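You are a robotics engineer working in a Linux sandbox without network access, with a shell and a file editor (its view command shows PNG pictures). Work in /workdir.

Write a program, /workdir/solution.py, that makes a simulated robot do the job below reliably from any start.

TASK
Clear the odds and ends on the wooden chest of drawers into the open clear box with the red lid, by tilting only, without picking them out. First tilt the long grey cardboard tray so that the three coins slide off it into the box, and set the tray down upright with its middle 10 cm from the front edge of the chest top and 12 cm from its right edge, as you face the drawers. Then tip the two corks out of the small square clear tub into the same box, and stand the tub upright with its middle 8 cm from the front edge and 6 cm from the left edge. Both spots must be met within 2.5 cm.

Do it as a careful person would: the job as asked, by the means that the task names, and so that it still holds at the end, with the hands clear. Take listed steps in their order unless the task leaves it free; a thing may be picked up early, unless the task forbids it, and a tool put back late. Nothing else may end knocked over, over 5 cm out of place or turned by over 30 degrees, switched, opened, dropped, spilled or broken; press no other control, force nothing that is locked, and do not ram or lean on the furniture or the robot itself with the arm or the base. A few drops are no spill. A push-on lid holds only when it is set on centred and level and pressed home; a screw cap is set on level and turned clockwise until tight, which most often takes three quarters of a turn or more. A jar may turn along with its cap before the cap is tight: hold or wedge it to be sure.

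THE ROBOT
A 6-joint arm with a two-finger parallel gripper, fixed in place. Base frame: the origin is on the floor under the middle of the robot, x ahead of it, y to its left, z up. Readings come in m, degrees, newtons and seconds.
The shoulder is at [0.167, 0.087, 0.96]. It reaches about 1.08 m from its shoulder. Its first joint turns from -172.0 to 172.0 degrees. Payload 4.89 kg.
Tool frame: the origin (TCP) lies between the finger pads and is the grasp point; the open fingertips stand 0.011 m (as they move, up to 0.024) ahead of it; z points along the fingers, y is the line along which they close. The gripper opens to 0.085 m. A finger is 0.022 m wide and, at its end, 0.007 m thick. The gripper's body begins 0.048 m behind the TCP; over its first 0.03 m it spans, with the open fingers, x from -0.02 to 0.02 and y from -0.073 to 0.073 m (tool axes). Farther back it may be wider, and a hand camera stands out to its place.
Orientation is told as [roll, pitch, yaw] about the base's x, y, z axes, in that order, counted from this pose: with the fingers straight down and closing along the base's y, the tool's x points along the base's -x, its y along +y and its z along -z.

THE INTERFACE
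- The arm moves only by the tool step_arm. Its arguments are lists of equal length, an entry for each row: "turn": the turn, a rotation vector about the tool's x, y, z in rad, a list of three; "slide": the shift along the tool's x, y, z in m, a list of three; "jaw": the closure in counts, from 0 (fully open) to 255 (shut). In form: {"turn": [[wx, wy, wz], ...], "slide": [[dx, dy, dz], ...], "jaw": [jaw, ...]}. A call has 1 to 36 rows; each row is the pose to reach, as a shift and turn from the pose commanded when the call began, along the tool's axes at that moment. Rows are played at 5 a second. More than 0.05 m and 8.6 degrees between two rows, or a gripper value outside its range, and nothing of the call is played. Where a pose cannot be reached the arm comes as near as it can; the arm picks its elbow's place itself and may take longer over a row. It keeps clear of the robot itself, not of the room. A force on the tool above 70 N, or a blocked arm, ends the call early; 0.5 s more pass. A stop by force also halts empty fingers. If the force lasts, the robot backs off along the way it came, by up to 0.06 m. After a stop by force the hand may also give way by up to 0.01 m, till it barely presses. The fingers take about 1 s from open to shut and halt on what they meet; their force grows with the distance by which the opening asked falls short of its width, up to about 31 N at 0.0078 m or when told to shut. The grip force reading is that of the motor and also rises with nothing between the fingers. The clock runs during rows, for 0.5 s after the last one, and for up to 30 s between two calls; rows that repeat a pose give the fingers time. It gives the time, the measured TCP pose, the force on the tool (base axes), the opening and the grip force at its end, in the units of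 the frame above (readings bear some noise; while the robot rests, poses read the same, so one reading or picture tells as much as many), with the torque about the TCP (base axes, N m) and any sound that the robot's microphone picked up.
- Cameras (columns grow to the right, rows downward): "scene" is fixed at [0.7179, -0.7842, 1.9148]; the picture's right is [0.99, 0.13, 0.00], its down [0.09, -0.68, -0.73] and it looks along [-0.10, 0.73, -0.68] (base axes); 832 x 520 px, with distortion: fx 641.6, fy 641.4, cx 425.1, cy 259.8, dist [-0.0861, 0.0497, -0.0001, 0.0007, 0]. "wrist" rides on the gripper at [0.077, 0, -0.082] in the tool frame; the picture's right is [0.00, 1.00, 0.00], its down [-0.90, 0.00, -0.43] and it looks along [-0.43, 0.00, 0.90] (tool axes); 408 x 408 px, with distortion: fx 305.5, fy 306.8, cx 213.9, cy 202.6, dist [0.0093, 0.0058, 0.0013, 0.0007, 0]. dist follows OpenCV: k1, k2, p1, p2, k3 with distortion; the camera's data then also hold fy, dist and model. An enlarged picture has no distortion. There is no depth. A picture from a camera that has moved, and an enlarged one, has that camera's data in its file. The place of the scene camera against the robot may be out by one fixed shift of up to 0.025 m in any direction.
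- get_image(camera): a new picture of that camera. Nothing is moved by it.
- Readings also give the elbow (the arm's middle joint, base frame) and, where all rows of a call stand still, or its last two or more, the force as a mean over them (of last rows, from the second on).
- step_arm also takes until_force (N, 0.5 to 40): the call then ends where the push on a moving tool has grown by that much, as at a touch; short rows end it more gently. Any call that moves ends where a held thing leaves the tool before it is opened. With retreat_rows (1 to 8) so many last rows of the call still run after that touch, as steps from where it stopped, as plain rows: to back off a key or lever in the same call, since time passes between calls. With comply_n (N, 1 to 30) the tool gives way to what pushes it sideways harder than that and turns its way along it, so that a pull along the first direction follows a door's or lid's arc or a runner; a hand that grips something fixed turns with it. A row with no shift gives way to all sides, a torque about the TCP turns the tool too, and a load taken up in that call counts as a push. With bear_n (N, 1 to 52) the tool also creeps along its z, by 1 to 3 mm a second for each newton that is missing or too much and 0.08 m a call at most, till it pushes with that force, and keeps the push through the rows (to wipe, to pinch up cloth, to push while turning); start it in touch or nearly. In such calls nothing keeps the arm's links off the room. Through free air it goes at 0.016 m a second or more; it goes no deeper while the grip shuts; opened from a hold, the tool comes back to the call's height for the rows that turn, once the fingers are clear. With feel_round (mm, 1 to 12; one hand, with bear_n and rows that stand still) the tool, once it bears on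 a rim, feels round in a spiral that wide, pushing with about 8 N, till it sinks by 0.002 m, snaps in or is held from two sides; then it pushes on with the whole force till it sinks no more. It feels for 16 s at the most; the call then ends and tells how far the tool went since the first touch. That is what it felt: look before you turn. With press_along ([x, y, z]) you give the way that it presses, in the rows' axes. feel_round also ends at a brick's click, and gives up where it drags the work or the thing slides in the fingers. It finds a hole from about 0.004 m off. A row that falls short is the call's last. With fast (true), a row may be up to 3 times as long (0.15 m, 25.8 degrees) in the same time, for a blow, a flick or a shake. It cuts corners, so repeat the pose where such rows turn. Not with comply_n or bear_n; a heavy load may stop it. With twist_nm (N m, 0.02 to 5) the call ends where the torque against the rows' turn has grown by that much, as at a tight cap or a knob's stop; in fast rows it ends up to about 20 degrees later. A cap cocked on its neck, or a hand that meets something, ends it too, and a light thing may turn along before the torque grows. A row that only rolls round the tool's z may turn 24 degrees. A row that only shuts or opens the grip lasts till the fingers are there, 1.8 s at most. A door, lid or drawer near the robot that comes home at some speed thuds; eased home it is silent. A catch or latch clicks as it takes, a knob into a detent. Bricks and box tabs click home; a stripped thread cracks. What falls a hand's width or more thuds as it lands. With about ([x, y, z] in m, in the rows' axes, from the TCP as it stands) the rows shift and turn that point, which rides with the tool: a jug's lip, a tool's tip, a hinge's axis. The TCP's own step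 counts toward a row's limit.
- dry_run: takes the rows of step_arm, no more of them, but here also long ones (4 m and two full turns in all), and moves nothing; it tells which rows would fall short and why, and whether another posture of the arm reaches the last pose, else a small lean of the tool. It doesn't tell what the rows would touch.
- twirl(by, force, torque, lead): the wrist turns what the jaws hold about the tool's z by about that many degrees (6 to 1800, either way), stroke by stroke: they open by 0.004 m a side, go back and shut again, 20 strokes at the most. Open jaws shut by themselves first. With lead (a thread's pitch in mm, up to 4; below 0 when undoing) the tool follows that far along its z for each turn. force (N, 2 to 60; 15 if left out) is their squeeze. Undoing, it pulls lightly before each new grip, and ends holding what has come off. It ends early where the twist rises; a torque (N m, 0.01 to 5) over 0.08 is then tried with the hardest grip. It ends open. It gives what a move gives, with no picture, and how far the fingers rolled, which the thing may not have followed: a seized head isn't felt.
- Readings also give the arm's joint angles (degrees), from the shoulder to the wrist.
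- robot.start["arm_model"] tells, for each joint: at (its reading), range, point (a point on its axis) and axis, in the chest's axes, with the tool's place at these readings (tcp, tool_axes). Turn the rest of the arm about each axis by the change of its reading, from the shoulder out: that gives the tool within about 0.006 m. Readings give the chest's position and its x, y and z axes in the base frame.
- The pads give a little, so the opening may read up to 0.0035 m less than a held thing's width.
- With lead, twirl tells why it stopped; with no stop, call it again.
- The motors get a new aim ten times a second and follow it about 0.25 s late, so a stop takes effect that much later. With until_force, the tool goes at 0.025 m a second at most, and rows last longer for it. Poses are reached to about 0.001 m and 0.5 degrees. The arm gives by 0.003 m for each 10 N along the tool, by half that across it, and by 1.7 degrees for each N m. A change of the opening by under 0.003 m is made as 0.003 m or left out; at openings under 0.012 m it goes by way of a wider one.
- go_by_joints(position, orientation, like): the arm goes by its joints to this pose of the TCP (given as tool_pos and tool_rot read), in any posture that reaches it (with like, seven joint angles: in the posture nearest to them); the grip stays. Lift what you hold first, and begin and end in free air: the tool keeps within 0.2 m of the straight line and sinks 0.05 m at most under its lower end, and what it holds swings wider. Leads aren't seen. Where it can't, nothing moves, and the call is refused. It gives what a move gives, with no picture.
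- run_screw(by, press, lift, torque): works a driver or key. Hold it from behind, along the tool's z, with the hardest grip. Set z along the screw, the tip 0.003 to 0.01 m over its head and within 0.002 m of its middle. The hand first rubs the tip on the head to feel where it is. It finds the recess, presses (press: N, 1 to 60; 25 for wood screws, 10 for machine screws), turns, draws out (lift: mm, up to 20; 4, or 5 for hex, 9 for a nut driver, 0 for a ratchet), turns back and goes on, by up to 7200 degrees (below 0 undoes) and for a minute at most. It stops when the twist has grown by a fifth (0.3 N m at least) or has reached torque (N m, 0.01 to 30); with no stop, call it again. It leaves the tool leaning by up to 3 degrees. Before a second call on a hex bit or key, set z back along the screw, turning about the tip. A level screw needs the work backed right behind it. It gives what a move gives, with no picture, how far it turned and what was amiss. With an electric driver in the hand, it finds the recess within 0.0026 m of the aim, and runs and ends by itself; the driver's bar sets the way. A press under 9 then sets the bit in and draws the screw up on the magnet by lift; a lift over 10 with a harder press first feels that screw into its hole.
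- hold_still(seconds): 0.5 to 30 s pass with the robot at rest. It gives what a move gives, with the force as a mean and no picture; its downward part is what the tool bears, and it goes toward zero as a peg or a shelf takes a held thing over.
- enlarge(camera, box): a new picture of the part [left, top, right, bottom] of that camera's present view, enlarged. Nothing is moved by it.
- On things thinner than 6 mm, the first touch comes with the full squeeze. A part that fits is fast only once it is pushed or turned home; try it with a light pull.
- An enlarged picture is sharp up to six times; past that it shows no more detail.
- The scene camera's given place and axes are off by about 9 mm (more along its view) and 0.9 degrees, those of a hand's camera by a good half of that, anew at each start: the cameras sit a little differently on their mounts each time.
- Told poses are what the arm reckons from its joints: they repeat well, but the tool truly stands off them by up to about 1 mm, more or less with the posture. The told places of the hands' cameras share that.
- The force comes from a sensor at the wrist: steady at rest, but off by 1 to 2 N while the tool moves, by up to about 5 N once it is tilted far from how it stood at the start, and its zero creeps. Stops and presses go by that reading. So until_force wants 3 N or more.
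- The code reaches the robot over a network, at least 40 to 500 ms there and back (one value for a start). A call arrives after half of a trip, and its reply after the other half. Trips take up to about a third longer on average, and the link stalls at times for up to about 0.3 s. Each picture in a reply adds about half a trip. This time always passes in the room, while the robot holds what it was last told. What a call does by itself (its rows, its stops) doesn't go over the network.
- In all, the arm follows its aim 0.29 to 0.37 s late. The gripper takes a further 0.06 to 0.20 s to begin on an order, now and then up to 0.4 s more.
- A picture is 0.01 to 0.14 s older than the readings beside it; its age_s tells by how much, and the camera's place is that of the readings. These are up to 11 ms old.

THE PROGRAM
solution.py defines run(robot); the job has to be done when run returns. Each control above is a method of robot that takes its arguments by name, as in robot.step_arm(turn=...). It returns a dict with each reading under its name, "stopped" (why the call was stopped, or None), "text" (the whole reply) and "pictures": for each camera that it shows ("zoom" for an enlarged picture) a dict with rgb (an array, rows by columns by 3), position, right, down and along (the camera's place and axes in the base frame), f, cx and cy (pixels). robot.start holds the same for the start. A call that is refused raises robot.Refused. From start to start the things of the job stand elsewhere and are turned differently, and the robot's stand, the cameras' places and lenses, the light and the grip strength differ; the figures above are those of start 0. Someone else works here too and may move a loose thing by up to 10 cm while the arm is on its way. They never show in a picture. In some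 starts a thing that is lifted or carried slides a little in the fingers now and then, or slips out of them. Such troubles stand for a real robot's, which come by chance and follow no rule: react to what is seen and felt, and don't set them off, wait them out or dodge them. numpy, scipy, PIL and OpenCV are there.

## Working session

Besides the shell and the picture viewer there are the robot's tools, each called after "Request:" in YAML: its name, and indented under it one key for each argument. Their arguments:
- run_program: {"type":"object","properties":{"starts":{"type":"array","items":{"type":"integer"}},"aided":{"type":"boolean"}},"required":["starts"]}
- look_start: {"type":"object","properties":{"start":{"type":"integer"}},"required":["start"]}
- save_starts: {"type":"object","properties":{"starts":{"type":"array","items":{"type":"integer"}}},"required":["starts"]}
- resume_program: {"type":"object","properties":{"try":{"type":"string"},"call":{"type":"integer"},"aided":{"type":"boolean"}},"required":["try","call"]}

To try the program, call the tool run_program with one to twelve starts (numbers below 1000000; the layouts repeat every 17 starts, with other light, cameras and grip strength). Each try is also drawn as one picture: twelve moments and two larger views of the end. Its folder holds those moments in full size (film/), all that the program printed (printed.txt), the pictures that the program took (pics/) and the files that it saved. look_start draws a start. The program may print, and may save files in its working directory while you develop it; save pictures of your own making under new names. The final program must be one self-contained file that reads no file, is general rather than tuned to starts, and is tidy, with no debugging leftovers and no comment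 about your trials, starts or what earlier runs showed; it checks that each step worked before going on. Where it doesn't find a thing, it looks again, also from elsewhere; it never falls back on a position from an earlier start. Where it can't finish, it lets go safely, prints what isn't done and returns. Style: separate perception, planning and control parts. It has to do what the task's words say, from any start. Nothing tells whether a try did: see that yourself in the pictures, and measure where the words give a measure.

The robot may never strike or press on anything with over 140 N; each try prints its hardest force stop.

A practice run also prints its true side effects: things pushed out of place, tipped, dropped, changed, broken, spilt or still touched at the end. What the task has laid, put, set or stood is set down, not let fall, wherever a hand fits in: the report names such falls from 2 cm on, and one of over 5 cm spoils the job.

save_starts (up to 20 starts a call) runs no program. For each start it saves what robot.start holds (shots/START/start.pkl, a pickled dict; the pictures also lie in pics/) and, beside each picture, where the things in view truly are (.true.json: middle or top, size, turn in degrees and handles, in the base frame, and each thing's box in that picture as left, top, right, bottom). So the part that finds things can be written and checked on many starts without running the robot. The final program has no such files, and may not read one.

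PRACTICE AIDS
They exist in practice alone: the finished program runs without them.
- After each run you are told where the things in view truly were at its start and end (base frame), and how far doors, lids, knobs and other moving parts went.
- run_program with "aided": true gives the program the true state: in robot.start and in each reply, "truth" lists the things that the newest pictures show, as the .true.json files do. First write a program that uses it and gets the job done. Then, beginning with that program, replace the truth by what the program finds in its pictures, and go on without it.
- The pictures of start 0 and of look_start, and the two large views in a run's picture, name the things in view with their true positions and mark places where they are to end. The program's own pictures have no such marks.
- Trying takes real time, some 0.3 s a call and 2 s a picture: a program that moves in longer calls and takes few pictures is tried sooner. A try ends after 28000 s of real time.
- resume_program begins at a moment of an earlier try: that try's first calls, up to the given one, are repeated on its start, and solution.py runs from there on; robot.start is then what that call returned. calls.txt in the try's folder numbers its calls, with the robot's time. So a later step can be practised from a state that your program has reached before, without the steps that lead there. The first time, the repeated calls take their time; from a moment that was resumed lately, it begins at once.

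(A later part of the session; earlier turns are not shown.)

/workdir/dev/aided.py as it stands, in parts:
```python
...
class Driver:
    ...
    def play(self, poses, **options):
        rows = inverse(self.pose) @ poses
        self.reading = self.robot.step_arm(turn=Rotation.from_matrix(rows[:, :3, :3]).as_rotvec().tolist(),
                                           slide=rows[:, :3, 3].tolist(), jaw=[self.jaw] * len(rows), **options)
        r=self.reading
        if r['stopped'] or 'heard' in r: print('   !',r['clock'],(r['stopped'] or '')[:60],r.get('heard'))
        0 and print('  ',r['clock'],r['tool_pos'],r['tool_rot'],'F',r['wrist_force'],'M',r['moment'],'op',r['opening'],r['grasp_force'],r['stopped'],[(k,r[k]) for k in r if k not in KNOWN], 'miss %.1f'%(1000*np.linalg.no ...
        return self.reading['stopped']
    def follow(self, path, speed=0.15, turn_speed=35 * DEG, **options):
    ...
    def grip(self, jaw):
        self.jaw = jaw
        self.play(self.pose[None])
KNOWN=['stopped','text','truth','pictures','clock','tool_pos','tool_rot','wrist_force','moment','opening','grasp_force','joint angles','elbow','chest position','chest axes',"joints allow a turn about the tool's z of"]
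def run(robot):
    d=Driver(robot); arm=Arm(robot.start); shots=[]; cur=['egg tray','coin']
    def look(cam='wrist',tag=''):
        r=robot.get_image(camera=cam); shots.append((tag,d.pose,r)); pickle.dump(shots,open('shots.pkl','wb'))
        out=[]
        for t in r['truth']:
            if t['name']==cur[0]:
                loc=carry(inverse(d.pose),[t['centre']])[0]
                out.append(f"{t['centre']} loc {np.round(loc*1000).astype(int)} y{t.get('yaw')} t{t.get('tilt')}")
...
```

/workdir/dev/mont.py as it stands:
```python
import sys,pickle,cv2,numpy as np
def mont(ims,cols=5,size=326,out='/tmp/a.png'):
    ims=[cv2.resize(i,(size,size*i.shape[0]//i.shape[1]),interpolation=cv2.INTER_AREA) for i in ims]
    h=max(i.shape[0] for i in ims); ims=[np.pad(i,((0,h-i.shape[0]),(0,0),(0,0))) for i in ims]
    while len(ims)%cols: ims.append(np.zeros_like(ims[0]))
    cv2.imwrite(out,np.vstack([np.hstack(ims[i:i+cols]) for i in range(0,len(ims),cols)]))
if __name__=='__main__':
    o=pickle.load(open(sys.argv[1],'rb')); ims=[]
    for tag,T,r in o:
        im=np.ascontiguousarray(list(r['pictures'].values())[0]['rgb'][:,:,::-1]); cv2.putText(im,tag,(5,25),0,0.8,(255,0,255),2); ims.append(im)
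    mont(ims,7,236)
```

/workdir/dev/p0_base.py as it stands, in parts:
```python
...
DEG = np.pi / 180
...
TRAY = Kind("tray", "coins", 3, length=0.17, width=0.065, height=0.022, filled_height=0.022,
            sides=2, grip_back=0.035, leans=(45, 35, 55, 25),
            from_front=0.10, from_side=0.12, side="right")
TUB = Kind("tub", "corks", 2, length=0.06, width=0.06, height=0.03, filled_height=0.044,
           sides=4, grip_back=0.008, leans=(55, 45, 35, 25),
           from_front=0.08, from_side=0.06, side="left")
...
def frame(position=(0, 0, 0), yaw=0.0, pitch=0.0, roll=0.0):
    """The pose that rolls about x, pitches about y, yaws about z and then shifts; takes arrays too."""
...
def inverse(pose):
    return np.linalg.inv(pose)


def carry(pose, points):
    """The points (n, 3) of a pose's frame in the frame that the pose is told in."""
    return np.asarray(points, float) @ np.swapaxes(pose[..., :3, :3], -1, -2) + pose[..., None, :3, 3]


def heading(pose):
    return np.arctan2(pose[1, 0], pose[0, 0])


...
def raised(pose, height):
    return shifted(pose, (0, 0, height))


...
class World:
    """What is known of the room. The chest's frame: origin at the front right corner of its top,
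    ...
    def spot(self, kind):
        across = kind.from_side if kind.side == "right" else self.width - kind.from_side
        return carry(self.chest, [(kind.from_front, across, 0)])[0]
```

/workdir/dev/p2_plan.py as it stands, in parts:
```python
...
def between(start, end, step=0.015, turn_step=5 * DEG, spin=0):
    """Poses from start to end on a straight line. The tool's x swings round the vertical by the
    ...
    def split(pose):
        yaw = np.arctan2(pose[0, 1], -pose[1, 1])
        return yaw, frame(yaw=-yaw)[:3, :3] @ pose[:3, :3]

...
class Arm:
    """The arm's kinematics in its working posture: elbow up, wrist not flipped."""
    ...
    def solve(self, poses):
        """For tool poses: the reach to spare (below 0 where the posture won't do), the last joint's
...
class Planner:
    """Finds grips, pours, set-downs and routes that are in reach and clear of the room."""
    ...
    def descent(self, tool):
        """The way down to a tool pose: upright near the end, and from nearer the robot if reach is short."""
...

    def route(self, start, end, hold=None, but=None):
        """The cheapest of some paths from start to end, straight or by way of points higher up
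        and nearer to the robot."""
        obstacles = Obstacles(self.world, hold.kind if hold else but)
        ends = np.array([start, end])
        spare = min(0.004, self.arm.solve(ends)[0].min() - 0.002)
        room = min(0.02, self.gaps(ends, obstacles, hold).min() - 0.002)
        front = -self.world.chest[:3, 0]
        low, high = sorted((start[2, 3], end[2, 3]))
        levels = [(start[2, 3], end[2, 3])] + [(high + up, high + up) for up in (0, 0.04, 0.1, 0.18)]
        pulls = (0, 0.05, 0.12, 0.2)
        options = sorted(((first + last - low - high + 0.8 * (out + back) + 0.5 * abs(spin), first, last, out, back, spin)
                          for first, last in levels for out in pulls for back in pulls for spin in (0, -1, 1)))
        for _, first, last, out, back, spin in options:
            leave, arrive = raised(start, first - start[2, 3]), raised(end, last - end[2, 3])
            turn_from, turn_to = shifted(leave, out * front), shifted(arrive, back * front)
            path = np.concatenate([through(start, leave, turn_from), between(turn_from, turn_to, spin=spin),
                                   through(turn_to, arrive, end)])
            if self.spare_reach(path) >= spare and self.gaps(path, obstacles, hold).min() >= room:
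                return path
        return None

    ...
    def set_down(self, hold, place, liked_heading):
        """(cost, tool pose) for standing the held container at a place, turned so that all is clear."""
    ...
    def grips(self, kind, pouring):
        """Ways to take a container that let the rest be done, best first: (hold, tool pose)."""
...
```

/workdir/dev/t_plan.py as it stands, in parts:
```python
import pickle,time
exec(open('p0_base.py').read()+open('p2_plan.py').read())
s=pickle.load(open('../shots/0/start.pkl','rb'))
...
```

```bash
cd /workdir/dev && python3 - <<'EOF'
s=open('p2_plan.py').read()
s=s.replace('''    def route(self,''','''    def lookout(self, eye, target, mount, liked_heading):
        """A tool pose in easy reach that has the hand's camera at `eye` looking at `target`, with the
        top of its picture towards the liked heading if the arm allows. None if there is none."""
        along = (target - eye) / np.linalg.norm(target - eye)
        for turn in sorted(np.arange(-180, 180, 5) * DEG, key=abs):
            right = np.cross(along, (np.cos(liked_heading + turn), np.sin(liked_heading + turn), 0.5))
            right /= np.linalg.norm(right)
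            camera = frame(eye)
            camera[:3, :3] = np.stack([right, np.cross(along, right), along], 1)
            tool = camera @ inverse(mount)
            spare, roll, _ = self.arm.solve(tool[None])
            if spare[0] > 0.015 and abs(roll[0]) < self.arm.roll_limit - 7 * DEG:
                return tool
        return None

    def route(self,''')
open('p2_plan.py','w').write(s)
s=open('aided.py').read()
a=s.index("def run(robot):")
s=s[:a].replace("print('   !',","LOG('   !',").replace("(r['stopped'] or '')[:60]","(r['stopped'] or '')[:160]")+'''
LF=open('log.txt','w')
def LOG(*a): print(*a,file=LF,flush=True)
def run(robot):
    d=Driver(robot); arm=Arm(robot.start); shots=[]; cur=['egg tray','coin']; last={}
    def look(tag='',cam='wrist'):
        r=robot.get_image(camera=cam); shots.append((tag,d.pose,r,d.reading['opening'])); pickle.dump(shots,open('shots.pkl','wb'))
        out=[]
        for t in r['truth']:
            if t['name']==cur[0]:
                loc=carry(inverse(d.pose),[t['centre']])[0]
                out.append(f"{t['centre']} loc {np.round(loc*1000).astype(int)} y{t.get('yaw')} t{t.get('tilt')}")
            elif t['name'] in ('egg tray','small tub','leftovers box','battery charger'):
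                if t['name'] in last and np.linalg.norm(np.subtract(last[t['name']],t['centre']))>0.003: out.append(f"MOVED {t['name']} {t['centre']} {t['yaw']}")
            last[t['name']]=t.get('centre')
        LOG(tag,d.reading['clock'],d.reading['opening'],d.reading['grasp_force'],out,[round(t['centre'][2],3) for t in r['truth'] if t['name']==cur[1]])
        return r['truth']
    def upd(truth):
        for t in truth:
            if 'centre' not in t or 'size' not in t: continue
            p=frame([*t['centre'][:2],0.885],t.get('yaw',0)*DEG)
            if t['name']=='egg tray': w.things[TRAY]=p
            if t['name']=='small tub': w.things[TUB]=p
            if t['name']=='leftovers box': w.box=p@frame(yaw=np.pi/2)
    tr=robot.start['truth']
    b=[t for t in tr if t['name']=='leftovers box'][0]['centre']
    o=np.array([b[0]-.85,b[1]-.21,.885])
    w=World(frame(o+[.68,-.09,0]),.6,.42,None,{},[(frame(o+[.94,.35,0]),(.11,.09,.03))]); upd(tr)
    pl=Planner(arm,w)
    p=robot.start['pictures']['wrist']; C=frame(p['position']); C[:3,:3]=np.stack([p['right'],p['down'],p['along']],1); mount=inverse(d.pose)@C
    overs=[pl.lookout(o+[.75,.21+dy,.54],o+[.78,.21+dy,0],mount,0) for dy in (0.06,-0.04)]
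    for over in overs:
        d.follow(pl.route(d.pose,over),0.2,40*DEG); upd(look('over'))
    for kind in (TRAY,TUB):
      cur[:]=['egg tray','coin'] if kind is TRAY else ['small tub','cork']
      for attempt in range(2):
        for i in range(3):
            hold,tool=pl.grips(kind,True)[0]
            down=pl.descent(tool); old=w.things[kind]
            d.follow(pl.route(d.pose,down[0]),0.2); upd(look('hover'))
            if np.linalg.norm(old[:3,3]-w.things[kind][:3,3])<0.003: break
        d.follow(down,0.06); look('down')
        d.jaw=74 if kind is TRAY else 100; d.play(np.array([d.pose]*3))
        pour=pl.pour(hold,tool)
        lost=d.follow(pl.route(d.pose,pour.poses[0],hold),0.1); upd([t for t in look('start') if 'box' in t['name']])
        if not lost:
            look('scene','scene')
            pour=pl.pour(hold,d.pose)
            lost=d.follow(pour.poses,0.1,25*DEG)
        if not lost: lost=d.follow(pour.poses[::-1],0.12); look('back')
        if not lost:
            _,tool=pl.set_down(hold,w.spot(kind),heading(tool@hold.pose))
            down=pl.descent(tool)
            lost=d.follow(pl.route(d.pose,down[0],hold),0.1); look('preset')
        if not lost:
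            d.follow(between(d.pose,raised(tool,0.015)),0.06)
            d.follow(raised(tool,-0.01)[None],0.008,until_force=4)
            d.grip(0)
            d.follow(down[::-1],0.08); upd(look('placed')); break
        LOG('LOST'); look('lostscene','scene'); d.grip(0); d.follow(raised(d.pose,0.05)[None]); d.follow(pl.route(d.pose,over),0.2); upd(look('over'))
    d.follow(pl.route(d.pose,over),0.2); upd(look('end'))
'''
open('aided.py','w').write(s)
EOF
cat p0_base.py p2_plan.py aided.py > ../solution.py
```

```text
(no output)
```

Request:
run_program:
  starts: [3,4,5,6,7,8,9,10]
  aided: true

```text
start 3: the program ran to its end; ended at 133 s after 50 calls; force stops 0; side effects: none; picture: runs/009_start3/film.png
truly, at the start (base frame, m): egg tray middle [0.93, 0.01, 0.896], turned -90.0 degrees; leftovers box middle [0.85, 0.21, 0.925], turned -90.0 degrees; coin middle [0.93, -0.025, 0.89], turned -90.0 degrees; coin middle [0.93, 0.01, 0.89], turned -90.0 degrees; coin middle [0.93, 0.045, 0.89], turned -90.0 degrees; hall chest top top [0.78, 0.21, 0.885], turned -90.0 degrees; small tub middle [0.76, 0.38, 0.9], turned -90.0 degrees; cork middle [0.773, 0.38, 0.909], turned -90.0 degrees; cork middle [0.747, 0.38, 0.909], turned -90.0 degrees
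truly, at the end (base frame, m): egg tray middle [0.779, 0.033, 0.896], turned -90.0 degrees; leftovers box middle [0.85, 0.21, 0.925], turned -90.0 degrees; coin middle [0.871, 0.231, 0.901], turned -14.0 degrees; coin middle [0.844, 0.176, 0.89], turned 36.0 degrees; coin middle [0.881, 0.168, 0.89], turned 118.0 degrees; hall chest top top [0.78, 0.21, 0.885], turned -90.0 degrees; small tub middle [0.765, 0.45, 0.9], turned -90.0 degrees; cork middle [0.838, 0.232, 0.899], turned -178.0 degrees; cork middle [0.885, 0.165, 0.901], turned -145.0 degrees; fuse board cover middle [1.016, 0.205, 1.42], turned to 0.0 degrees (shut 0.0, open 110.0); sockets breaker middle [1.039, 0.16, 1.426], turned to 60.0 degrees (shut 0.0, open 60.0); leftovers box lid middle [0.958, 0.21, 1.036], turned to 115.0 degrees (shut 0.0, open 115.0); battery charger plug middle [1.09, 0.26, 1.185], turned -90.0 degrees
truly, parts that move: fuse board cover turns from 0 (shut) to 110 (open) degrees: 0 at the start, 0 to 0 on the way, 0 at the end; sockets breaker turns from 0 (shut) to 60 (open) degrees: 60 at the start, 60 to 60 on the way, 60 at the end; leftovers box lid turns from 0 (shut) to 115 (open) degrees: 115 at the start, 115 to 115 on the way, 115 at the end; hall chest top drawer slides from 0 (shut) to 290 (open) mm: 0 at the start, 0 to 0 on the way, 0 at the end; hall chest second drawer slides from 0 (shut) to 290 (open) mm: 0 at the start, 0 to 0 on the way, 0 at the end; hall light switch slides from 0 (shut) to 3 (open) mm: -0 at the start, -0 to -0 on the way, -0 at the end; sprung minus contact slides from 0 (shut) to 3 (open) mm: -0 at the start, -0 to -0 on the way, -0 at the end

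start 4: the program ran to its end; ended at 112 s after 47 calls; force stops 0; side effects: none; picture: runs/009_start4/film.png
truly, at the start (base frame, m): egg tray middle [0.88, 0.01, 0.896], turned -90.0 degrees; leftovers box middle [0.8, 0.21, 0.925], turned -90.0 degrees; coin middle [0.88, -0.025, 0.89], turned -90.0 degrees; coin middle [0.88, 0.01, 0.89], turned -90.0 degrees; coin middle [0.88, 0.045, 0.89], turned -90.0 degrees; hall chest top top [0.73, 0.21, 0.885], turned -90.0 degrees; small tub middle [0.71, 0.38, 0.9], turned -90.0 degrees; cork middle [0.723, 0.38, 0.909], turned -90.0 degrees; cork middle [0.697, 0.38, 0.909], turned -90.0 degrees
truly, at the end (base frame, m): egg tray middle [0.73, 0.031, 0.896], turned -90.0 degrees; leftovers box middle [0.8, 0.21, 0.925], turned -90.0 degrees; coin middle [0.746, 0.235, 0.89], turned 167.0 degrees; coin middle [0.77, 0.225, 0.89], turned -57.0 degrees; coin middle [0.814, 0.2, 0.89], turned -28.0 degrees; hall chest top top [0.73, 0.21, 0.885], turned -90.0 degrees; small tub middle [0.718, 0.449, 0.9], turned -90.0 degrees; cork middle [0.794, 0.186, 0.909], turned -144.0 degrees; cork middle [0.851, 0.195, 0.899], turned -139.0 degrees; fuse board cover middle [0.966, 0.205, 1.42], turned to 0.0 degrees (shut 0.0, open 110.0); sockets breaker middle [0.989, 0.16, 1.426], turned to 60.0 degrees (shut 0.0, open 60.0); cooker breaker middle [0.989, 0.26, 1.426], turned to 60.0 degrees (shut 0.0, open 60.0); leftovers box lid middle [0.908, 0.21, 1.036], turned to 115.0 degrees (shut 0.0, open 115.0); battery charger plug middle [1.04, 0.26, 1.185], turned -90.0 degrees
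truly, parts that move: fuse board cover turns from 0 (shut) to 110 (open) degrees: 0 at the start, 0 to 0 on the way, 0 at the end; cooker breaker turns from 0 (shut) to 60 (open) degrees: 60 at the start, 60 to 60 on the way, 60 at the end; sockets breaker turns from 0 (shut) to 60 (open) degrees: 60 at the start, 60 to 60 on the way, 60 at the end; leftovers box lid turns from 0 (shut) to 115 (open) degrees: 115 at the start, 115 to 115 on the way, 115 at the end; hall chest top drawer slides from 0 (shut) to 290 (open) mm: 0 at the start, 0 to 0 on the way, 0 at the end; hall chest second drawer slides from 0 (shut) to 290 (open) mm: 0 at the start, 0 to 0 on the way, 0 at the end; hall light switch slides from 0 (shut) to 3 (open) mm: -0 at the start, -0 to -0 on the way, -0 at the end; sprung minus contact slides from 0 (shut) to 3 (open) mm: -0 at the start, -0 to -0 on the way, -0 at the end

start 5: the program ran to its end; ended at 137 s after 50 calls; force stops 0; side effects: none; picture: runs/009_start5/film.png
truly, at the start (base frame, m): egg tray middle [0.88, -0.04, 0.896], turned -90.0 degrees; leftovers box middle [0.8, 0.16, 0.925], turned -90.0 degrees; coin middle [0.88, -0.075, 0.89], turned -90.0 degrees; coin middle [0.88, -0.04, 0.89], turned -90.0 degrees; coin middle [0.88, -0.005, 0.89], turned -90.0 degrees; hall chest top top [0.73, 0.16, 0.885], turned -90.0 degrees; small tub middle [0.71, 0.33, 0.9], turned -90.0 degrees; cork middle [0.723, 0.33, 0.909], turned -90.0 degrees; cork middle [0.697, 0.33, 0.909], turned -90.0 degrees
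truly, at the end (base frame, m): egg tray middle [0.73, -0.021, 0.896], turned -91.0 degrees; leftovers box middle [0.8, 0.16, 0.925], turned -90.0 degrees; coin middle [0.745, 0.191, 0.89], turned -14.0 degrees; coin middle [0.792, 0.185, 0.89], turned -75.0 degrees; coin middle [0.804, 0.152, 0.89], turned -78.0 degrees; hall chest top top [0.73, 0.16, 0.885], turned -90.0 degrees; small tub middle [0.71, 0.4, 0.9], turned -75.0 degrees; cork middle [0.749, 0.149, 0.899], turned 92.0 degrees; cork middle [0.849, 0.186, 0.899], turned -76.0 degrees; fuse board cover middle [0.966, 0.155, 1.42], turned to 0.0 degrees (shut 0.0, open 110.0); sockets breaker middle [0.989, 0.11, 1.426], turned to 60.0 degrees (shut 0.0, open 60.0); cooker breaker middle [0.989, 0.21, 1.426], turned to 60.0 degrees (shut 0.0, open 60.0); leftovers box lid middle [0.908, 0.16, 1.036], turned to 114.9 degrees (shut 0.0, open 115.0); battery charger plug middle [1.04, 0.21, 1.185], turned -90.0 degrees
truly, parts that move: fuse board cover turns from 0 (shut) to 110 (open) degrees: 0 at the start, 0 to 0 on the way, 0 at the end; cooker breaker turns from 0 (shut) to 60 (open) degrees: 60 at the start, 60 to 60 on the way, 60 at the end; sockets breaker turns from 0 (shut) to 60 (open) degrees: 60 at the start, 60 to 60 on the way, 60 at the end; leftovers box lid turns from 0 (shut) to 115 (open) degrees: 115 at the start, 114.9 to 115 on the way, 114.9 at the end; hall chest top drawer slides from 0 (shut) to 290 (open) mm: 0 at the start, 0 to 0 on the way, 0 at the end; hall chest second drawer slides from 0 (shut) to 290 (open) mm: 0 at the start, 0 to 0 on the way, 0 at the end; hall light switch slides from 0 (shut) to 3 (open) mm: -0 at the start, -0 to -0 on the way, -0 at the end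; sprung minus contact slides from 0 (shut) to 3 (open) mm: -0 at the start, -0 to -0 on the way, -0 at the end

start 6: the program ran to its end; ended at 144 s after 62 calls; force stops 0; side effects: none; picture: runs/009_start6/film.png
truly, at the start (base frame, m): egg tray middle [0.93, 0.01, 0.896], turned -90.0 degrees; leftovers box middle [0.85, 0.21, 0.925], turned -90.0 degrees; coin middle [0.93, -0.025, 0.89], turned -90.0 degrees; coin middle [0.93, 0.01, 0.89], turned -90.0 degrees; coin middle [0.93, 0.045, 0.89], turned -90.0 degrees; hall chest top top [0.78, 0.21, 0.885], turned -90.0 degrees; small tub middle [0.76, 0.38, 0.9], turned -90.0 degrees; cork middle [0.773, 0.38, 0.909], turned -90.0 degrees; cork middle [0.747, 0.38, 0.909], turned -90.0 degrees
truly, at the end (base frame, m): egg tray middle [0.78, 0.041, 0.896], turned -90.0 degrees; leftovers box middle [0.85, 0.21, 0.925], turned -90.0 degrees; coin middle [0.819, 0.208, 0.89], turned -7.0 degrees; coin middle [0.796, 0.219, 0.89], turned -127.0 degrees; coin middle [0.841, 0.172, 0.89], turned -142.0 degrees; hall chest top top [0.78, 0.21, 0.885], turned -90.0 degrees; small tub middle [0.76, 0.449, 0.9], turned -90.0 degrees; cork middle [0.85, 0.197, 0.909], turned 128.0 degrees; cork middle [0.798, 0.179, 0.899], turned -21.0 degrees; fuse board cover middle [1.016, 0.206, 1.42], turned to 0.0 degrees (shut 0.0, open 110.0); cooker breaker middle [1.039, 0.26, 1.426], turned to 60.0 degrees (shut 0.0, open 60.0); leftovers box lid middle [0.958, 0.21, 1.036], turned to 115.0 degrees (shut 0.0, open 115.0); battery charger plug middle [1.09, 0.26, 1.185], turned -90.0 degrees
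truly, parts that move: fuse board cover turns from 0 (shut) to 110 (open) degrees: 0 at the start, 0 to 0 on the way, 0 at the end; cooker breaker turns from 0 (shut) to 60 (open) degrees: 60 at the start, 60 to 60 on the way, 60 at the end; leftovers box lid turns from 0 (shut) to 115 (open) degrees: 115 at the start, 115 to 115 on the way, 115 at the end; hall chest top drawer slides from 0 (shut) to 290 (open) mm: 0 at the start, 0 to 0 on the way, 0 at the end; hall chest second drawer slides from 0 (shut) to 290 (open) mm: 0 at the start, 0 to 0 on the way, 0 at the end; hall light switch slides from 0 (shut) to 3 (open) mm: -0 at the start, -0 to -0 on the way, -0 at the end; sprung minus contact slides from 0 (shut) to 3 (open) mm: -0 at the start, -0 to -0 on the way, -0 at the end

start 7: the program ran to its end; ended at 114 s after 47 calls; force stops 0; side effects: none; picture: runs/009_start7/film.png
truly, at the start (base frame, m): egg tray middle [0.88, 0.01, 0.896], turned -90.0 degrees; leftovers box middle [0.8, 0.21, 0.925], turned -90.0 degrees; coin middle [0.88, -0.025, 0.89], turned -90.0 degrees; coin middle [0.88, 0.01, 0.89], turned -90.0 degrees; coin middle [0.88, 0.045, 0.89], turned -90.0 degrees; hall chest top top [0.73, 0.21, 0.885], turned -90.0 degrees; small tub middle [0.71, 0.38, 0.9], turned -90.0 degrees; cork middle [0.723, 0.38, 0.909], turned -90.0 degrees; cork middle [0.697, 0.38, 0.909], turned -90.0 degrees
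truly, at the end (base frame, m): egg tray middle [0.73, 0.03, 0.896], turned -90.0 degrees; leftovers box middle [0.8, 0.21, 0.925], turned -90.0 degrees; coin middle [0.775, 0.259, 0.89], turned -60.0 degrees; coin middle [0.785, 0.228, 0.89], turned -65.0 degrees; coin middle [0.8, 0.21, 0.891], turned -52.0 degrees; hall chest top top [0.73, 0.21, 0.885], turned -90.0 degrees; small tub middle [0.71, 0.45, 0.9], turned -90.0 degrees; cork middle [0.78, 0.184, 0.899], turned 107.0 degrees; cork middle [0.778, 0.162, 0.909], turned -49.0 degrees; fuse board cover middle [0.966, 0.205, 1.42], turned to 0.0 degrees (shut 0.0, open 110.0); sockets breaker middle [0.989, 0.16, 1.426], turned to 60.0 degrees (shut 0.0, open 60.0); cooker breaker middle [0.989, 0.26, 1.426], turned to 60.0 degrees (shut 0.0, open 60.0); leftovers box lid middle [0.908, 0.21, 1.036], turned to 115.0 degrees (shut 0.0, open 115.0); battery charger plug middle [1.04, 0.26, 1.185], turned -90.0 degrees
truly, parts that move: fuse board cover turns from 0 (shut) to 110 (open) degrees: 0 at the start, 0 to 0 on the way, 0 at the end; cooker breaker turns from 0 (shut) to 60 (open) degrees: 60 at the start, 60 to 60 on the way, 60 at the end; sockets breaker turns from 0 (shut) to 60 (open) degrees: 60 at the start, 60 to 60 on the way, 60 at the end; leftovers box lid turns from 0 (shut) to 115 (open) degrees: 115 at the start, 115 to 115 on the way, 115 at the end; hall chest top drawer slides from 0 (shut) to 290 (open) mm: 0 at the start, 0 to 0 on the way, 0 at the end; hall chest second drawer slides from 0 (shut) to 290 (open) mm: 0 at the start, 0 to 0 on the way, 0 at the end; hall light switch slides from 0 (shut) to 3 (open) mm: -0 at the start, -0 to -0 on the way, -0 at the end; sprung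 minus contact slides from 0 (shut) to 3 (open) mm: -0 at the start, -0 to -0 on the way, -0 at the end

start 8: the program ran to its end; ended at 149 s after 50 calls; force stops 0; side effects: none; picture: runs/009_start8/film.png
truly, at the start (base frame, m): egg tray middle [0.88, -0.04, 0.896], turned -90.0 degrees; leftovers box middle [0.8, 0.16, 0.925], turned -90.0 degrees; coin middle [0.88, -0.075, 0.89], turned -90.0 degrees; coin middle [0.88, -0.04, 0.89], turned -90.0 degrees; coin middle [0.88, -0.005, 0.89], turned -90.0 degrees; hall chest top top [0.73, 0.16, 0.885], turned -90.0 degrees; small tub middle [0.71, 0.33, 0.9], turned -90.0 degrees; cork middle [0.723, 0.33, 0.909], turned -90.0 degrees; cork middle [0.697, 0.33, 0.909], turned -90.0 degrees
truly, at the end (base frame, m): egg tray middle [0.73, -0.02, 0.896], turned -90.0 degrees; leftovers box middle [0.8, 0.16, 0.925], turned -90.0 degrees; coin middle [0.746, 0.156, 0.89], turned 106.0 degrees; coin middle [0.757, 0.217, 0.89], turned 88.0 degrees; coin middle [0.76, 0.183, 0.89], turned -29.0 degrees; hall chest top top [0.73, 0.16, 0.885], turned -90.0 degrees; small tub middle [0.709, 0.4, 0.9], turned -75.0 degrees; cork middle [0.784, 0.209, 0.899], turned -5.0 degrees; cork middle [0.815, 0.212, 0.899], turned 180.0 degrees; fuse board cover middle [0.966, 0.155, 1.42], turned to 0.0 degrees (shut 0.0, open 110.0); sockets breaker middle [0.989, 0.11, 1.426], turned to 60.0 degrees (shut 0.0, open 60.0); leftovers box lid middle [0.908, 0.16, 1.036], turned to 115.0 degrees (shut 0.0, open 115.0); battery charger plug middle [1.04, 0.21, 1.185], turned -90.0 degrees
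truly, parts that move: fuse board cover turns from 0 (shut) to 110 (open) degrees: 0 at the start, 0 to 0 on the way, 0 at the end; sockets breaker turns from 0 (shut) to 60 (open) degrees: 60 at the start, 60 to 60 on the way, 60 at the end; leftovers box lid turns from 0 (shut) to 115 (open) degrees: 115 at the start, 115 to 115 on the way, 115 at the end; hall chest top drawer slides from 0 (shut) to 290 (open) mm: 0 at the start, 0 to 0 on the way, 0 at the end; hall chest second drawer slides from 0 (shut) to 290 (open) mm: 0 at the start, 0 to 0 on the way, 0 at the end; hall light switch slides from 0 (shut) to 3 (open) mm: -0 at the start, -0 to -0 on the way, -0 at the end; sprung minus contact slides from 0 (shut) to 3 (open) mm: -0 at the start, -0 to -0 on the way, -0 at the end

start 9: the program crashed; ended at 39 s after 15 calls; force stops 0; side effects: leftovers box was pushed out of place; egg tray is still touched; picture: runs/009_start9/film.png
truly, at the start (base frame, m): egg tray middle [0.93, 0.01, 0.896], turned -90.0 degrees; leftovers box middle [0.85, 0.21, 0.925], turned -90.0 degrees; coin middle [0.93, -0.025, 0.89], turned -90.0 degrees; coin middle [0.93, 0.01, 0.89], turned -90.0 degrees; coin middle [0.93, 0.045, 0.89], turned -90.0 degrees; hall chest top top [0.78, 0.21, 0.885], turned -90.0 degrees; small tub middle [0.76, 0.38, 0.9], turned -90.0 degrees; cork middle [0.773, 0.38, 0.909], turned -90.0 degrees; cork middle [0.747, 0.38, 0.909], turned -90.0 degrees
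truly, at the end (base frame, m): egg tray middle [0.822, 0.104, 0.978], turned -105.0 degrees; leftovers box middle [0.942, 0.216, 0.925], turned -77.0 degrees; coin middle [0.813, 0.072, 0.985], turned -104.0 degrees; coin middle [0.822, 0.104, 0.972], turned -105.0 degrees; coin middle [0.831, 0.137, 0.959], turned -105.0 degrees; hall chest top top [0.78, 0.21, 0.885], turned -90.0 degrees; small tub middle [0.76, 0.38, 0.9], turned -90.0 degrees; cork middle [0.773, 0.38, 0.909], turned -90.0 degrees; cork middle [0.747, 0.38, 0.909], turned -90.0 degrees; leftovers box lid middle [1.046, 0.24, 1.037], turned to 113.6 degrees (shut 0.0, open 115.0); hall chest top drawer middle [0.832, 0.21, 0.747], slid to 0.0 (shut 0.0, open 0.29); battery charger cord middle [1.064, 0.263, 0.983]; battery charger middle [0.94, 0.35, 0.899], turned -90.0 degrees; battery charger plug middle [1.09, 0.26, 1.185], turned -90.0 degrees
truly, parts that move: fuse board cover turns from 0 (shut) to 110 (open) degrees: 0 at the start, 0 to 0 on the way, 0 at the end; cooker breaker turns from 0 (shut) to 60 (open) degrees: 60 at the start, 60 to 60 on the way, 60 at the end; leftovers box lid turns from 0 (shut) to 115 (open) degrees: 115 at the start, 113.6 to 115 on the way, 113.6 at the end; hall chest top drawer slides from 0 (shut) to 290 (open) mm: 0 at the start, 0 to 0 on the way, 0 at the end; hall chest second drawer slides from 0 (shut) to 290 (open) mm: 0 at the start, 0 to 0 on the way, 0 at the end
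Traceback (most recent call last):
  File "solution.py", line 503, in run
    lost=d.follow(pour.poses,0.1,25*DEG)
                  ^^^^^^^^^^
AttributeError: 'NoneType' object has no attribute 'poses'

start 10: the program ran to its end; ended at 112 s after 47 calls; force stops 0; side effects: none; picture: runs/009_start10/film.png
truly, at the start (base frame, m): egg tray middle [0.88, 0.01, 0.896], turned -90.0 degrees; leftovers box middle [0.8, 0.21, 0.925], turned -90.0 degrees; coin middle [0.88, -0.025, 0.89], turned -90.0 degrees; coin middle [0.88, 0.01, 0.89], turned -90.0 degrees; coin middle [0.88, 0.045, 0.89], turned -90.0 degrees; hall chest top top [0.73, 0.21, 0.885], turned -90.0 degrees; small tub middle [0.71, 0.38, 0.9], turned -90.0 degrees; cork middle [0.723, 0.38, 0.909], turned -90.0 degrees; cork middle [0.697, 0.38, 0.909], turned -90.0 degrees
truly, at the end (base frame, m): egg tray middle [0.73, 0.031, 0.896], turned -90.0 degrees; leftovers box middle [0.8, 0.21, 0.925], turned -90.0 degrees; coin middle [0.752, 0.228, 0.892], turned 144.0 degrees; coin middle [0.753, 0.221, 0.89], turned 173.0 degrees; coin middle [0.763, 0.193, 0.89], turned -11.0 degrees; hall chest top top [0.73, 0.21, 0.885], turned -90.0 degrees; small tub middle [0.71, 0.45, 0.9], turned -90.0 degrees; cork middle [0.829, 0.167, 0.899], turned -156.0 degrees; cork middle [0.794, 0.173, 0.909], turned 145.0 degrees; fuse board cover middle [0.966, 0.206, 1.42], turned to 0.0 degrees (shut 0.0, open 110.0); sockets breaker middle [0.989, 0.16, 1.426], turned to 60.0 degrees (shut 0.0, open 60.0); cooker breaker middle [0.989, 0.26, 1.426], turned to 60.0 degrees (shut 0.0, open 60.0); leftovers box lid middle [0.908, 0.21, 1.036], turned to 115.0 degrees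 (shut 0.0, open 115.0)
truly, parts that move: fuse board cover turns from 0 (shut) to 110 (open) degrees: 0 at the start, 0 to 0 on the way, 0 at the end; cooker breaker turns from 0 (shut) to 60 (open) degrees: 60 at the start, 60 to 60 on the way, 60 at the end; sockets breaker turns from 0 (shut) to 60 (open) degrees: 60 at the start, 60 to 60 on the way, 60 at the end; leftovers box lid turns from 0 (shut) to 115 (open) degrees: 115 at the start, 115 to 115 on the way, 115 at the end; hall chest top drawer slides from 0 (shut) to 290 (open) mm: 0 at the start, 0 to 0 on the way, 0 at the end; hall chest second drawer slides from 0 (shut) to 290 (open) mm: 0 at the start, 0 to 0 on the way, 0 at the end; sprung minus contact slides from 0 (shut) to 3 (open) mm: -0 at the start, -0 to -0 on the way, -0 at the end
```

```bash
cd /workdir; cat > dev/troubles.py <<'EOF'
import sys,re,glob
for d in sorted(glob.glob(f'/workdir/runs/{sys.argv[1]}_*')):
    print(d.split('/')[-1]); ref=None; prev=None
    for l in open(d+'/log.txt'):
        l=l.rstrip(); tag=l.split()[0]
        m=re.search(r'loc \[([^\]]*)\] y(\S+) t(\d+)',l); show='MOVED' in l or 'LOST' in l or ('!' in l and 'changed by as' not in l and 'thud' not in l)
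        if m:
            loc=[int(x) for x in m[1].split()]
            if tag=='down': ref=loc
            elif tag in('start','back','preset','scene') and (max(abs(a-b) for a,b in zip(loc,ref))>3 or int(m[3])>2): show=True; l+=f' ref {ref}'; ref=loc
        if tag=='hover' and prev=='hover': show=True
        if tag=='start': l2=l.split()[2:4]; print('   grip',*l2) if not show else 0
        prev=tag
        if show: print('  ',l)
EOF
python3 dev/troubles.py 009
```

```text
009_start10
   grip 0.0636 11.1
   grip 0.0599 35.7
009_start3
   grip 0.0635 9.4
   back 57.1 0.0635 8.9 ['[0.823, 0.112, 0.992] loc [13  0 42] y-105.0 t6'] [0.89, 0.89] ref [15, 0, 34]
   preset 60.5 0.0635 9.2 ['[0.779, 0.034, 0.958] loc [13 -1 42] y-90.0 t6'] [0.901, 0.89, 0.89] ref [13, 0, 42]
   grip 0.0601 24.8
   back 114.1 0.0601 24.6 ['[0.812, 0.232, 0.996] loc [-6  0 21] y-120.0 t2'] [0.899, 0.901] ref [-2, 0, 11]
   preset 118.7 0.0601 24.6 ['[0.766, 0.451, 0.96] loc [-6 -1 21] y-90.0 t3'] [0.899, 0.901] ref [-6, 0, 21]
009_start4
   grip 0.0636 11.0
   start 81.0 0.06 41.3 ['[0.752, 0.222, 1.001] loc [-5  1 14] y-106.0 t4'] [1.011, 1.009] ref [-1, 0, 12]
   scene 81.0 0.06 41.3 ['[0.752, 0.222, 1.001] loc [-5  1 14] y-106.0 t4'] [1.011, 1.009] ref [-5, 1, 14]
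   back 96.4 0.06 41.1 ['[0.762, 0.231, 0.998] loc [-3  1 21] y-120.0 t10'] [0.909, 0.899] ref [-5, 1, 14]
   preset 100.5 0.06 41.3 ['[0.717, 0.449, 0.963] loc [-4  1 20] y-90.0 t11'] [0.909, 0.899] ref [-3, 1, 21]
009_start5
   grip 0.0637 9.0
   grip 0.0601 32.0
009_start6
      ! 28.3 stopped in row 17: the held thing left the tool; the commanded pose is now the measured one None
   start 28.3 0.0603 0.0 ['[0.694, 0.038, 0.896] loc [-35  20  57] y-98.0 t0'] [0.89, 0.89, 0.89] ref [15, 0, 35]
   LOST
   grip 0.0631 8.7
   back 77.6 0.0631 8.0 ['[0.827, 0.119, 0.998] loc [22  1 43] y-105.0 t1'] [0.89, 0.89, 0.89] ref [15, 0, 34]
   start 111.2 0.0601 23.8 ['[0.808, 0.234, 1.0] loc [-5  0 14] y-120.0 t2'] [1.01, 1.009] ref [-1, 0, 11]
   back 128.5 0.0601 23.9 ['[0.807, 0.233, 1.001] loc [-5  1 14] y-121.0 t3'] [0.909, 0.899] ref [-5, 0, 14]
009_start7
   grip 0.0636 8.7
   grip 0.0601 34.1
009_start8
   grip 0.0632 9.9
   grip 0.0599 28.2
009_start9
   start 38.3 0.0635 11.2 ['[0.822, 0.104, 0.978] loc [-3  0 46] y-105.0 t21', 'MOVED leftovers box [0.942, 0.216, 0.925] -77.0'] [0.985, 0.972, 0.959] ref [15, 0, 35]
   scene 38.3 0.0635 11.2 ['[0.822, 0.104, 0.978] loc [-3  0 46] y-105.0 t21'] [0.985, 0.972, 0.959] ref [-3, 0, 46]
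```

```bash
cd /workdir/dev && python3 - <<'EOF'
from mont import *
ims=[]
for s in (3,4,5,6,7,8,9,10):
    o=pickle.load(open(f'../runs/009_start{s}/shots.pkl','rb'))
    ims.append(o[s%2][2]['pictures']['wrist']['rgb'][:,:,::-1])
for s,tags in ((9,('hover','start')),(4,('end',)),(6,('end',))):
    o=pickle.load(open(f'../runs/009_start{s}/shots.pkl','rb'))
    for t in tags: ims.append([x for x in o if x[0]==t][0][2]['pictures']['wrist']['rgb'][:,:,::-1])
mont(ims,4,408)
EOF
```

```text
(no output)
```

View /tmp/a.png

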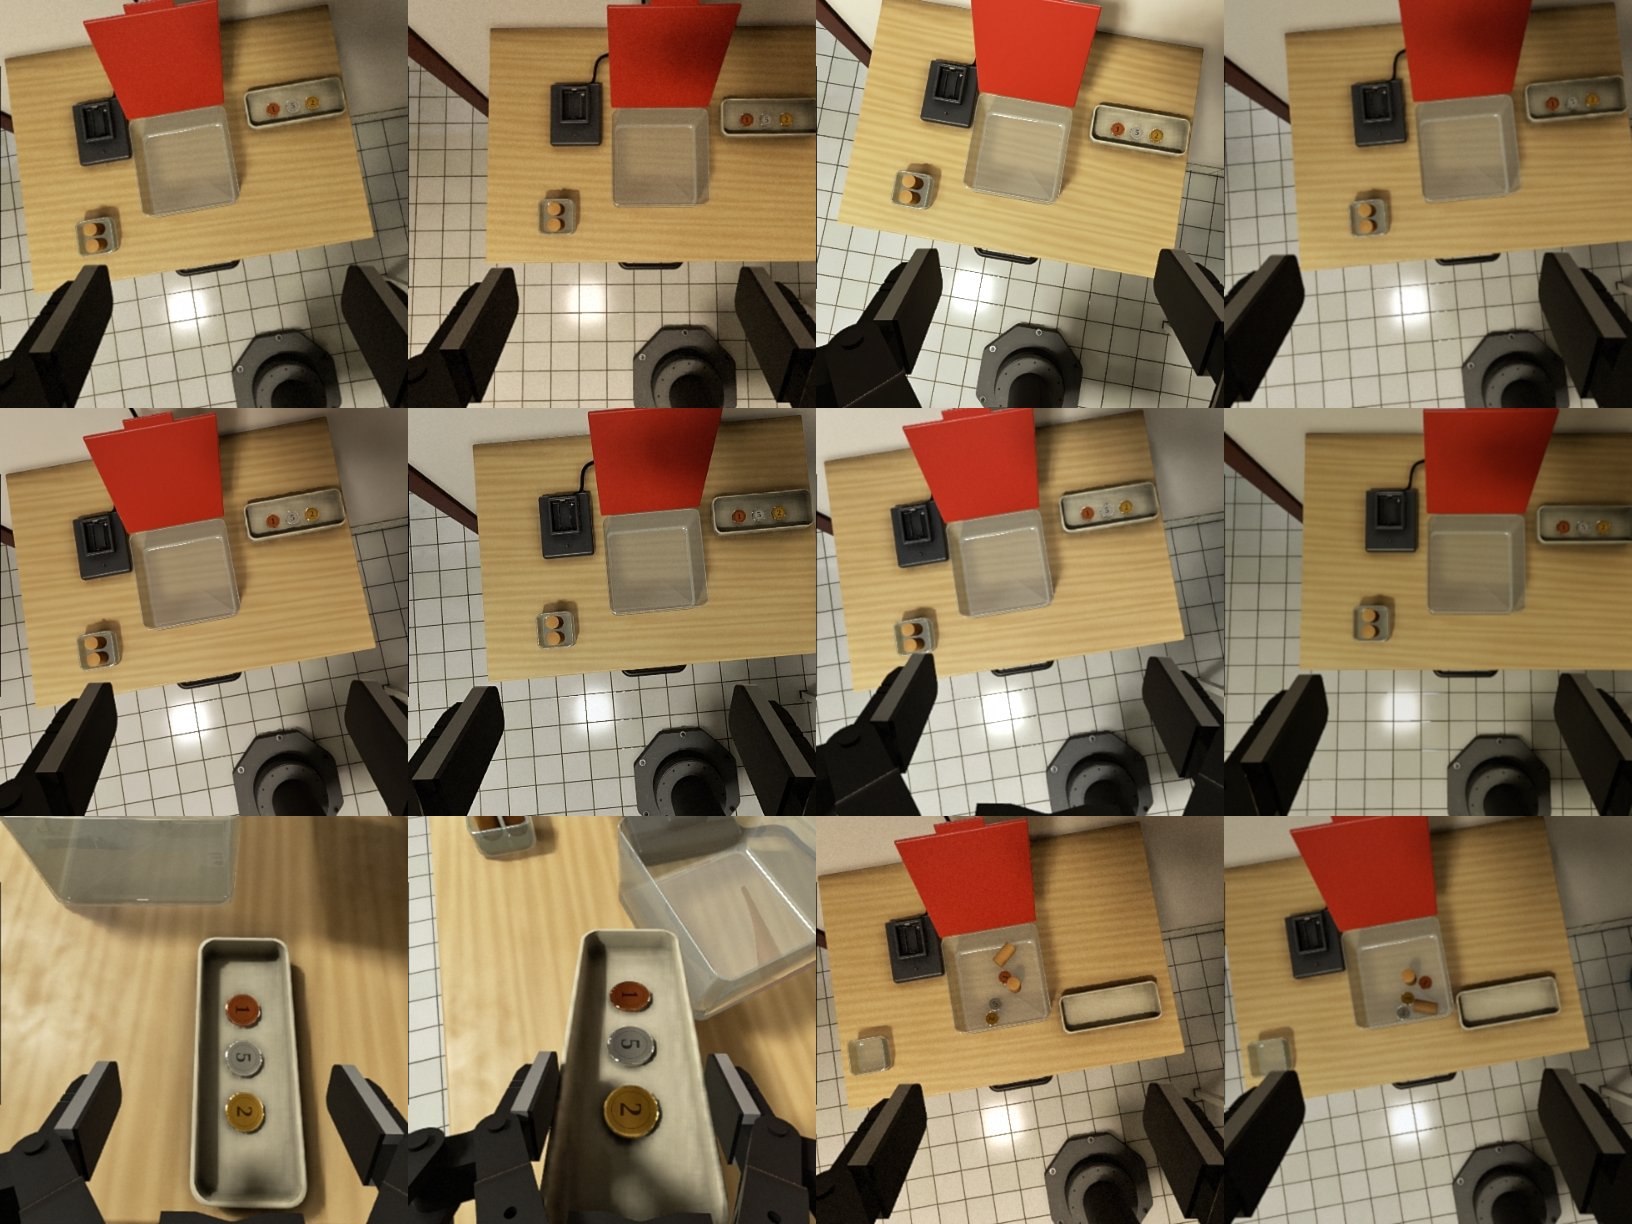

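```bash
cd /workdir/dev
python3 - <<'EOF'
from mont import *
print({(c,p.get('model')) for i in range(17) for c,p in pickle.load(open(f'../shots/{i}/start.pkl','rb'))['pictures'].items()})
ims=[]
for s,tag,k in ((4,'over',1),(10,'hover',0),(3,'hover',-1),(4,'start',-1),(7,'back',0),(5,'back',-1)):
    o=pickle.load(open(f'../runs/009_start{s}/shots.pkl','rb'))
    rgb=[x for x in o if x[0]==tag][k][2]['pictures']['wrist']['rgb']
    f=cv2.GaussianBlur(rgb.astype(np.float32),(0,0),0.8)+8
    y=np.log((f[...,0]+f[...,1])/2/f[...,2]); r=np.log(f[...,0]/f[...,1])
    ims+= [rgb[:,:,::-1],cv2.applyColorMap(np.clip(y*255,0,255).astype(np.uint8),cv2.COLORMAP_TURBO)]
mont(ims,4,408)
EOF
```

```text
{('scene', 'radial'), ('wrist', 'radial')}
```

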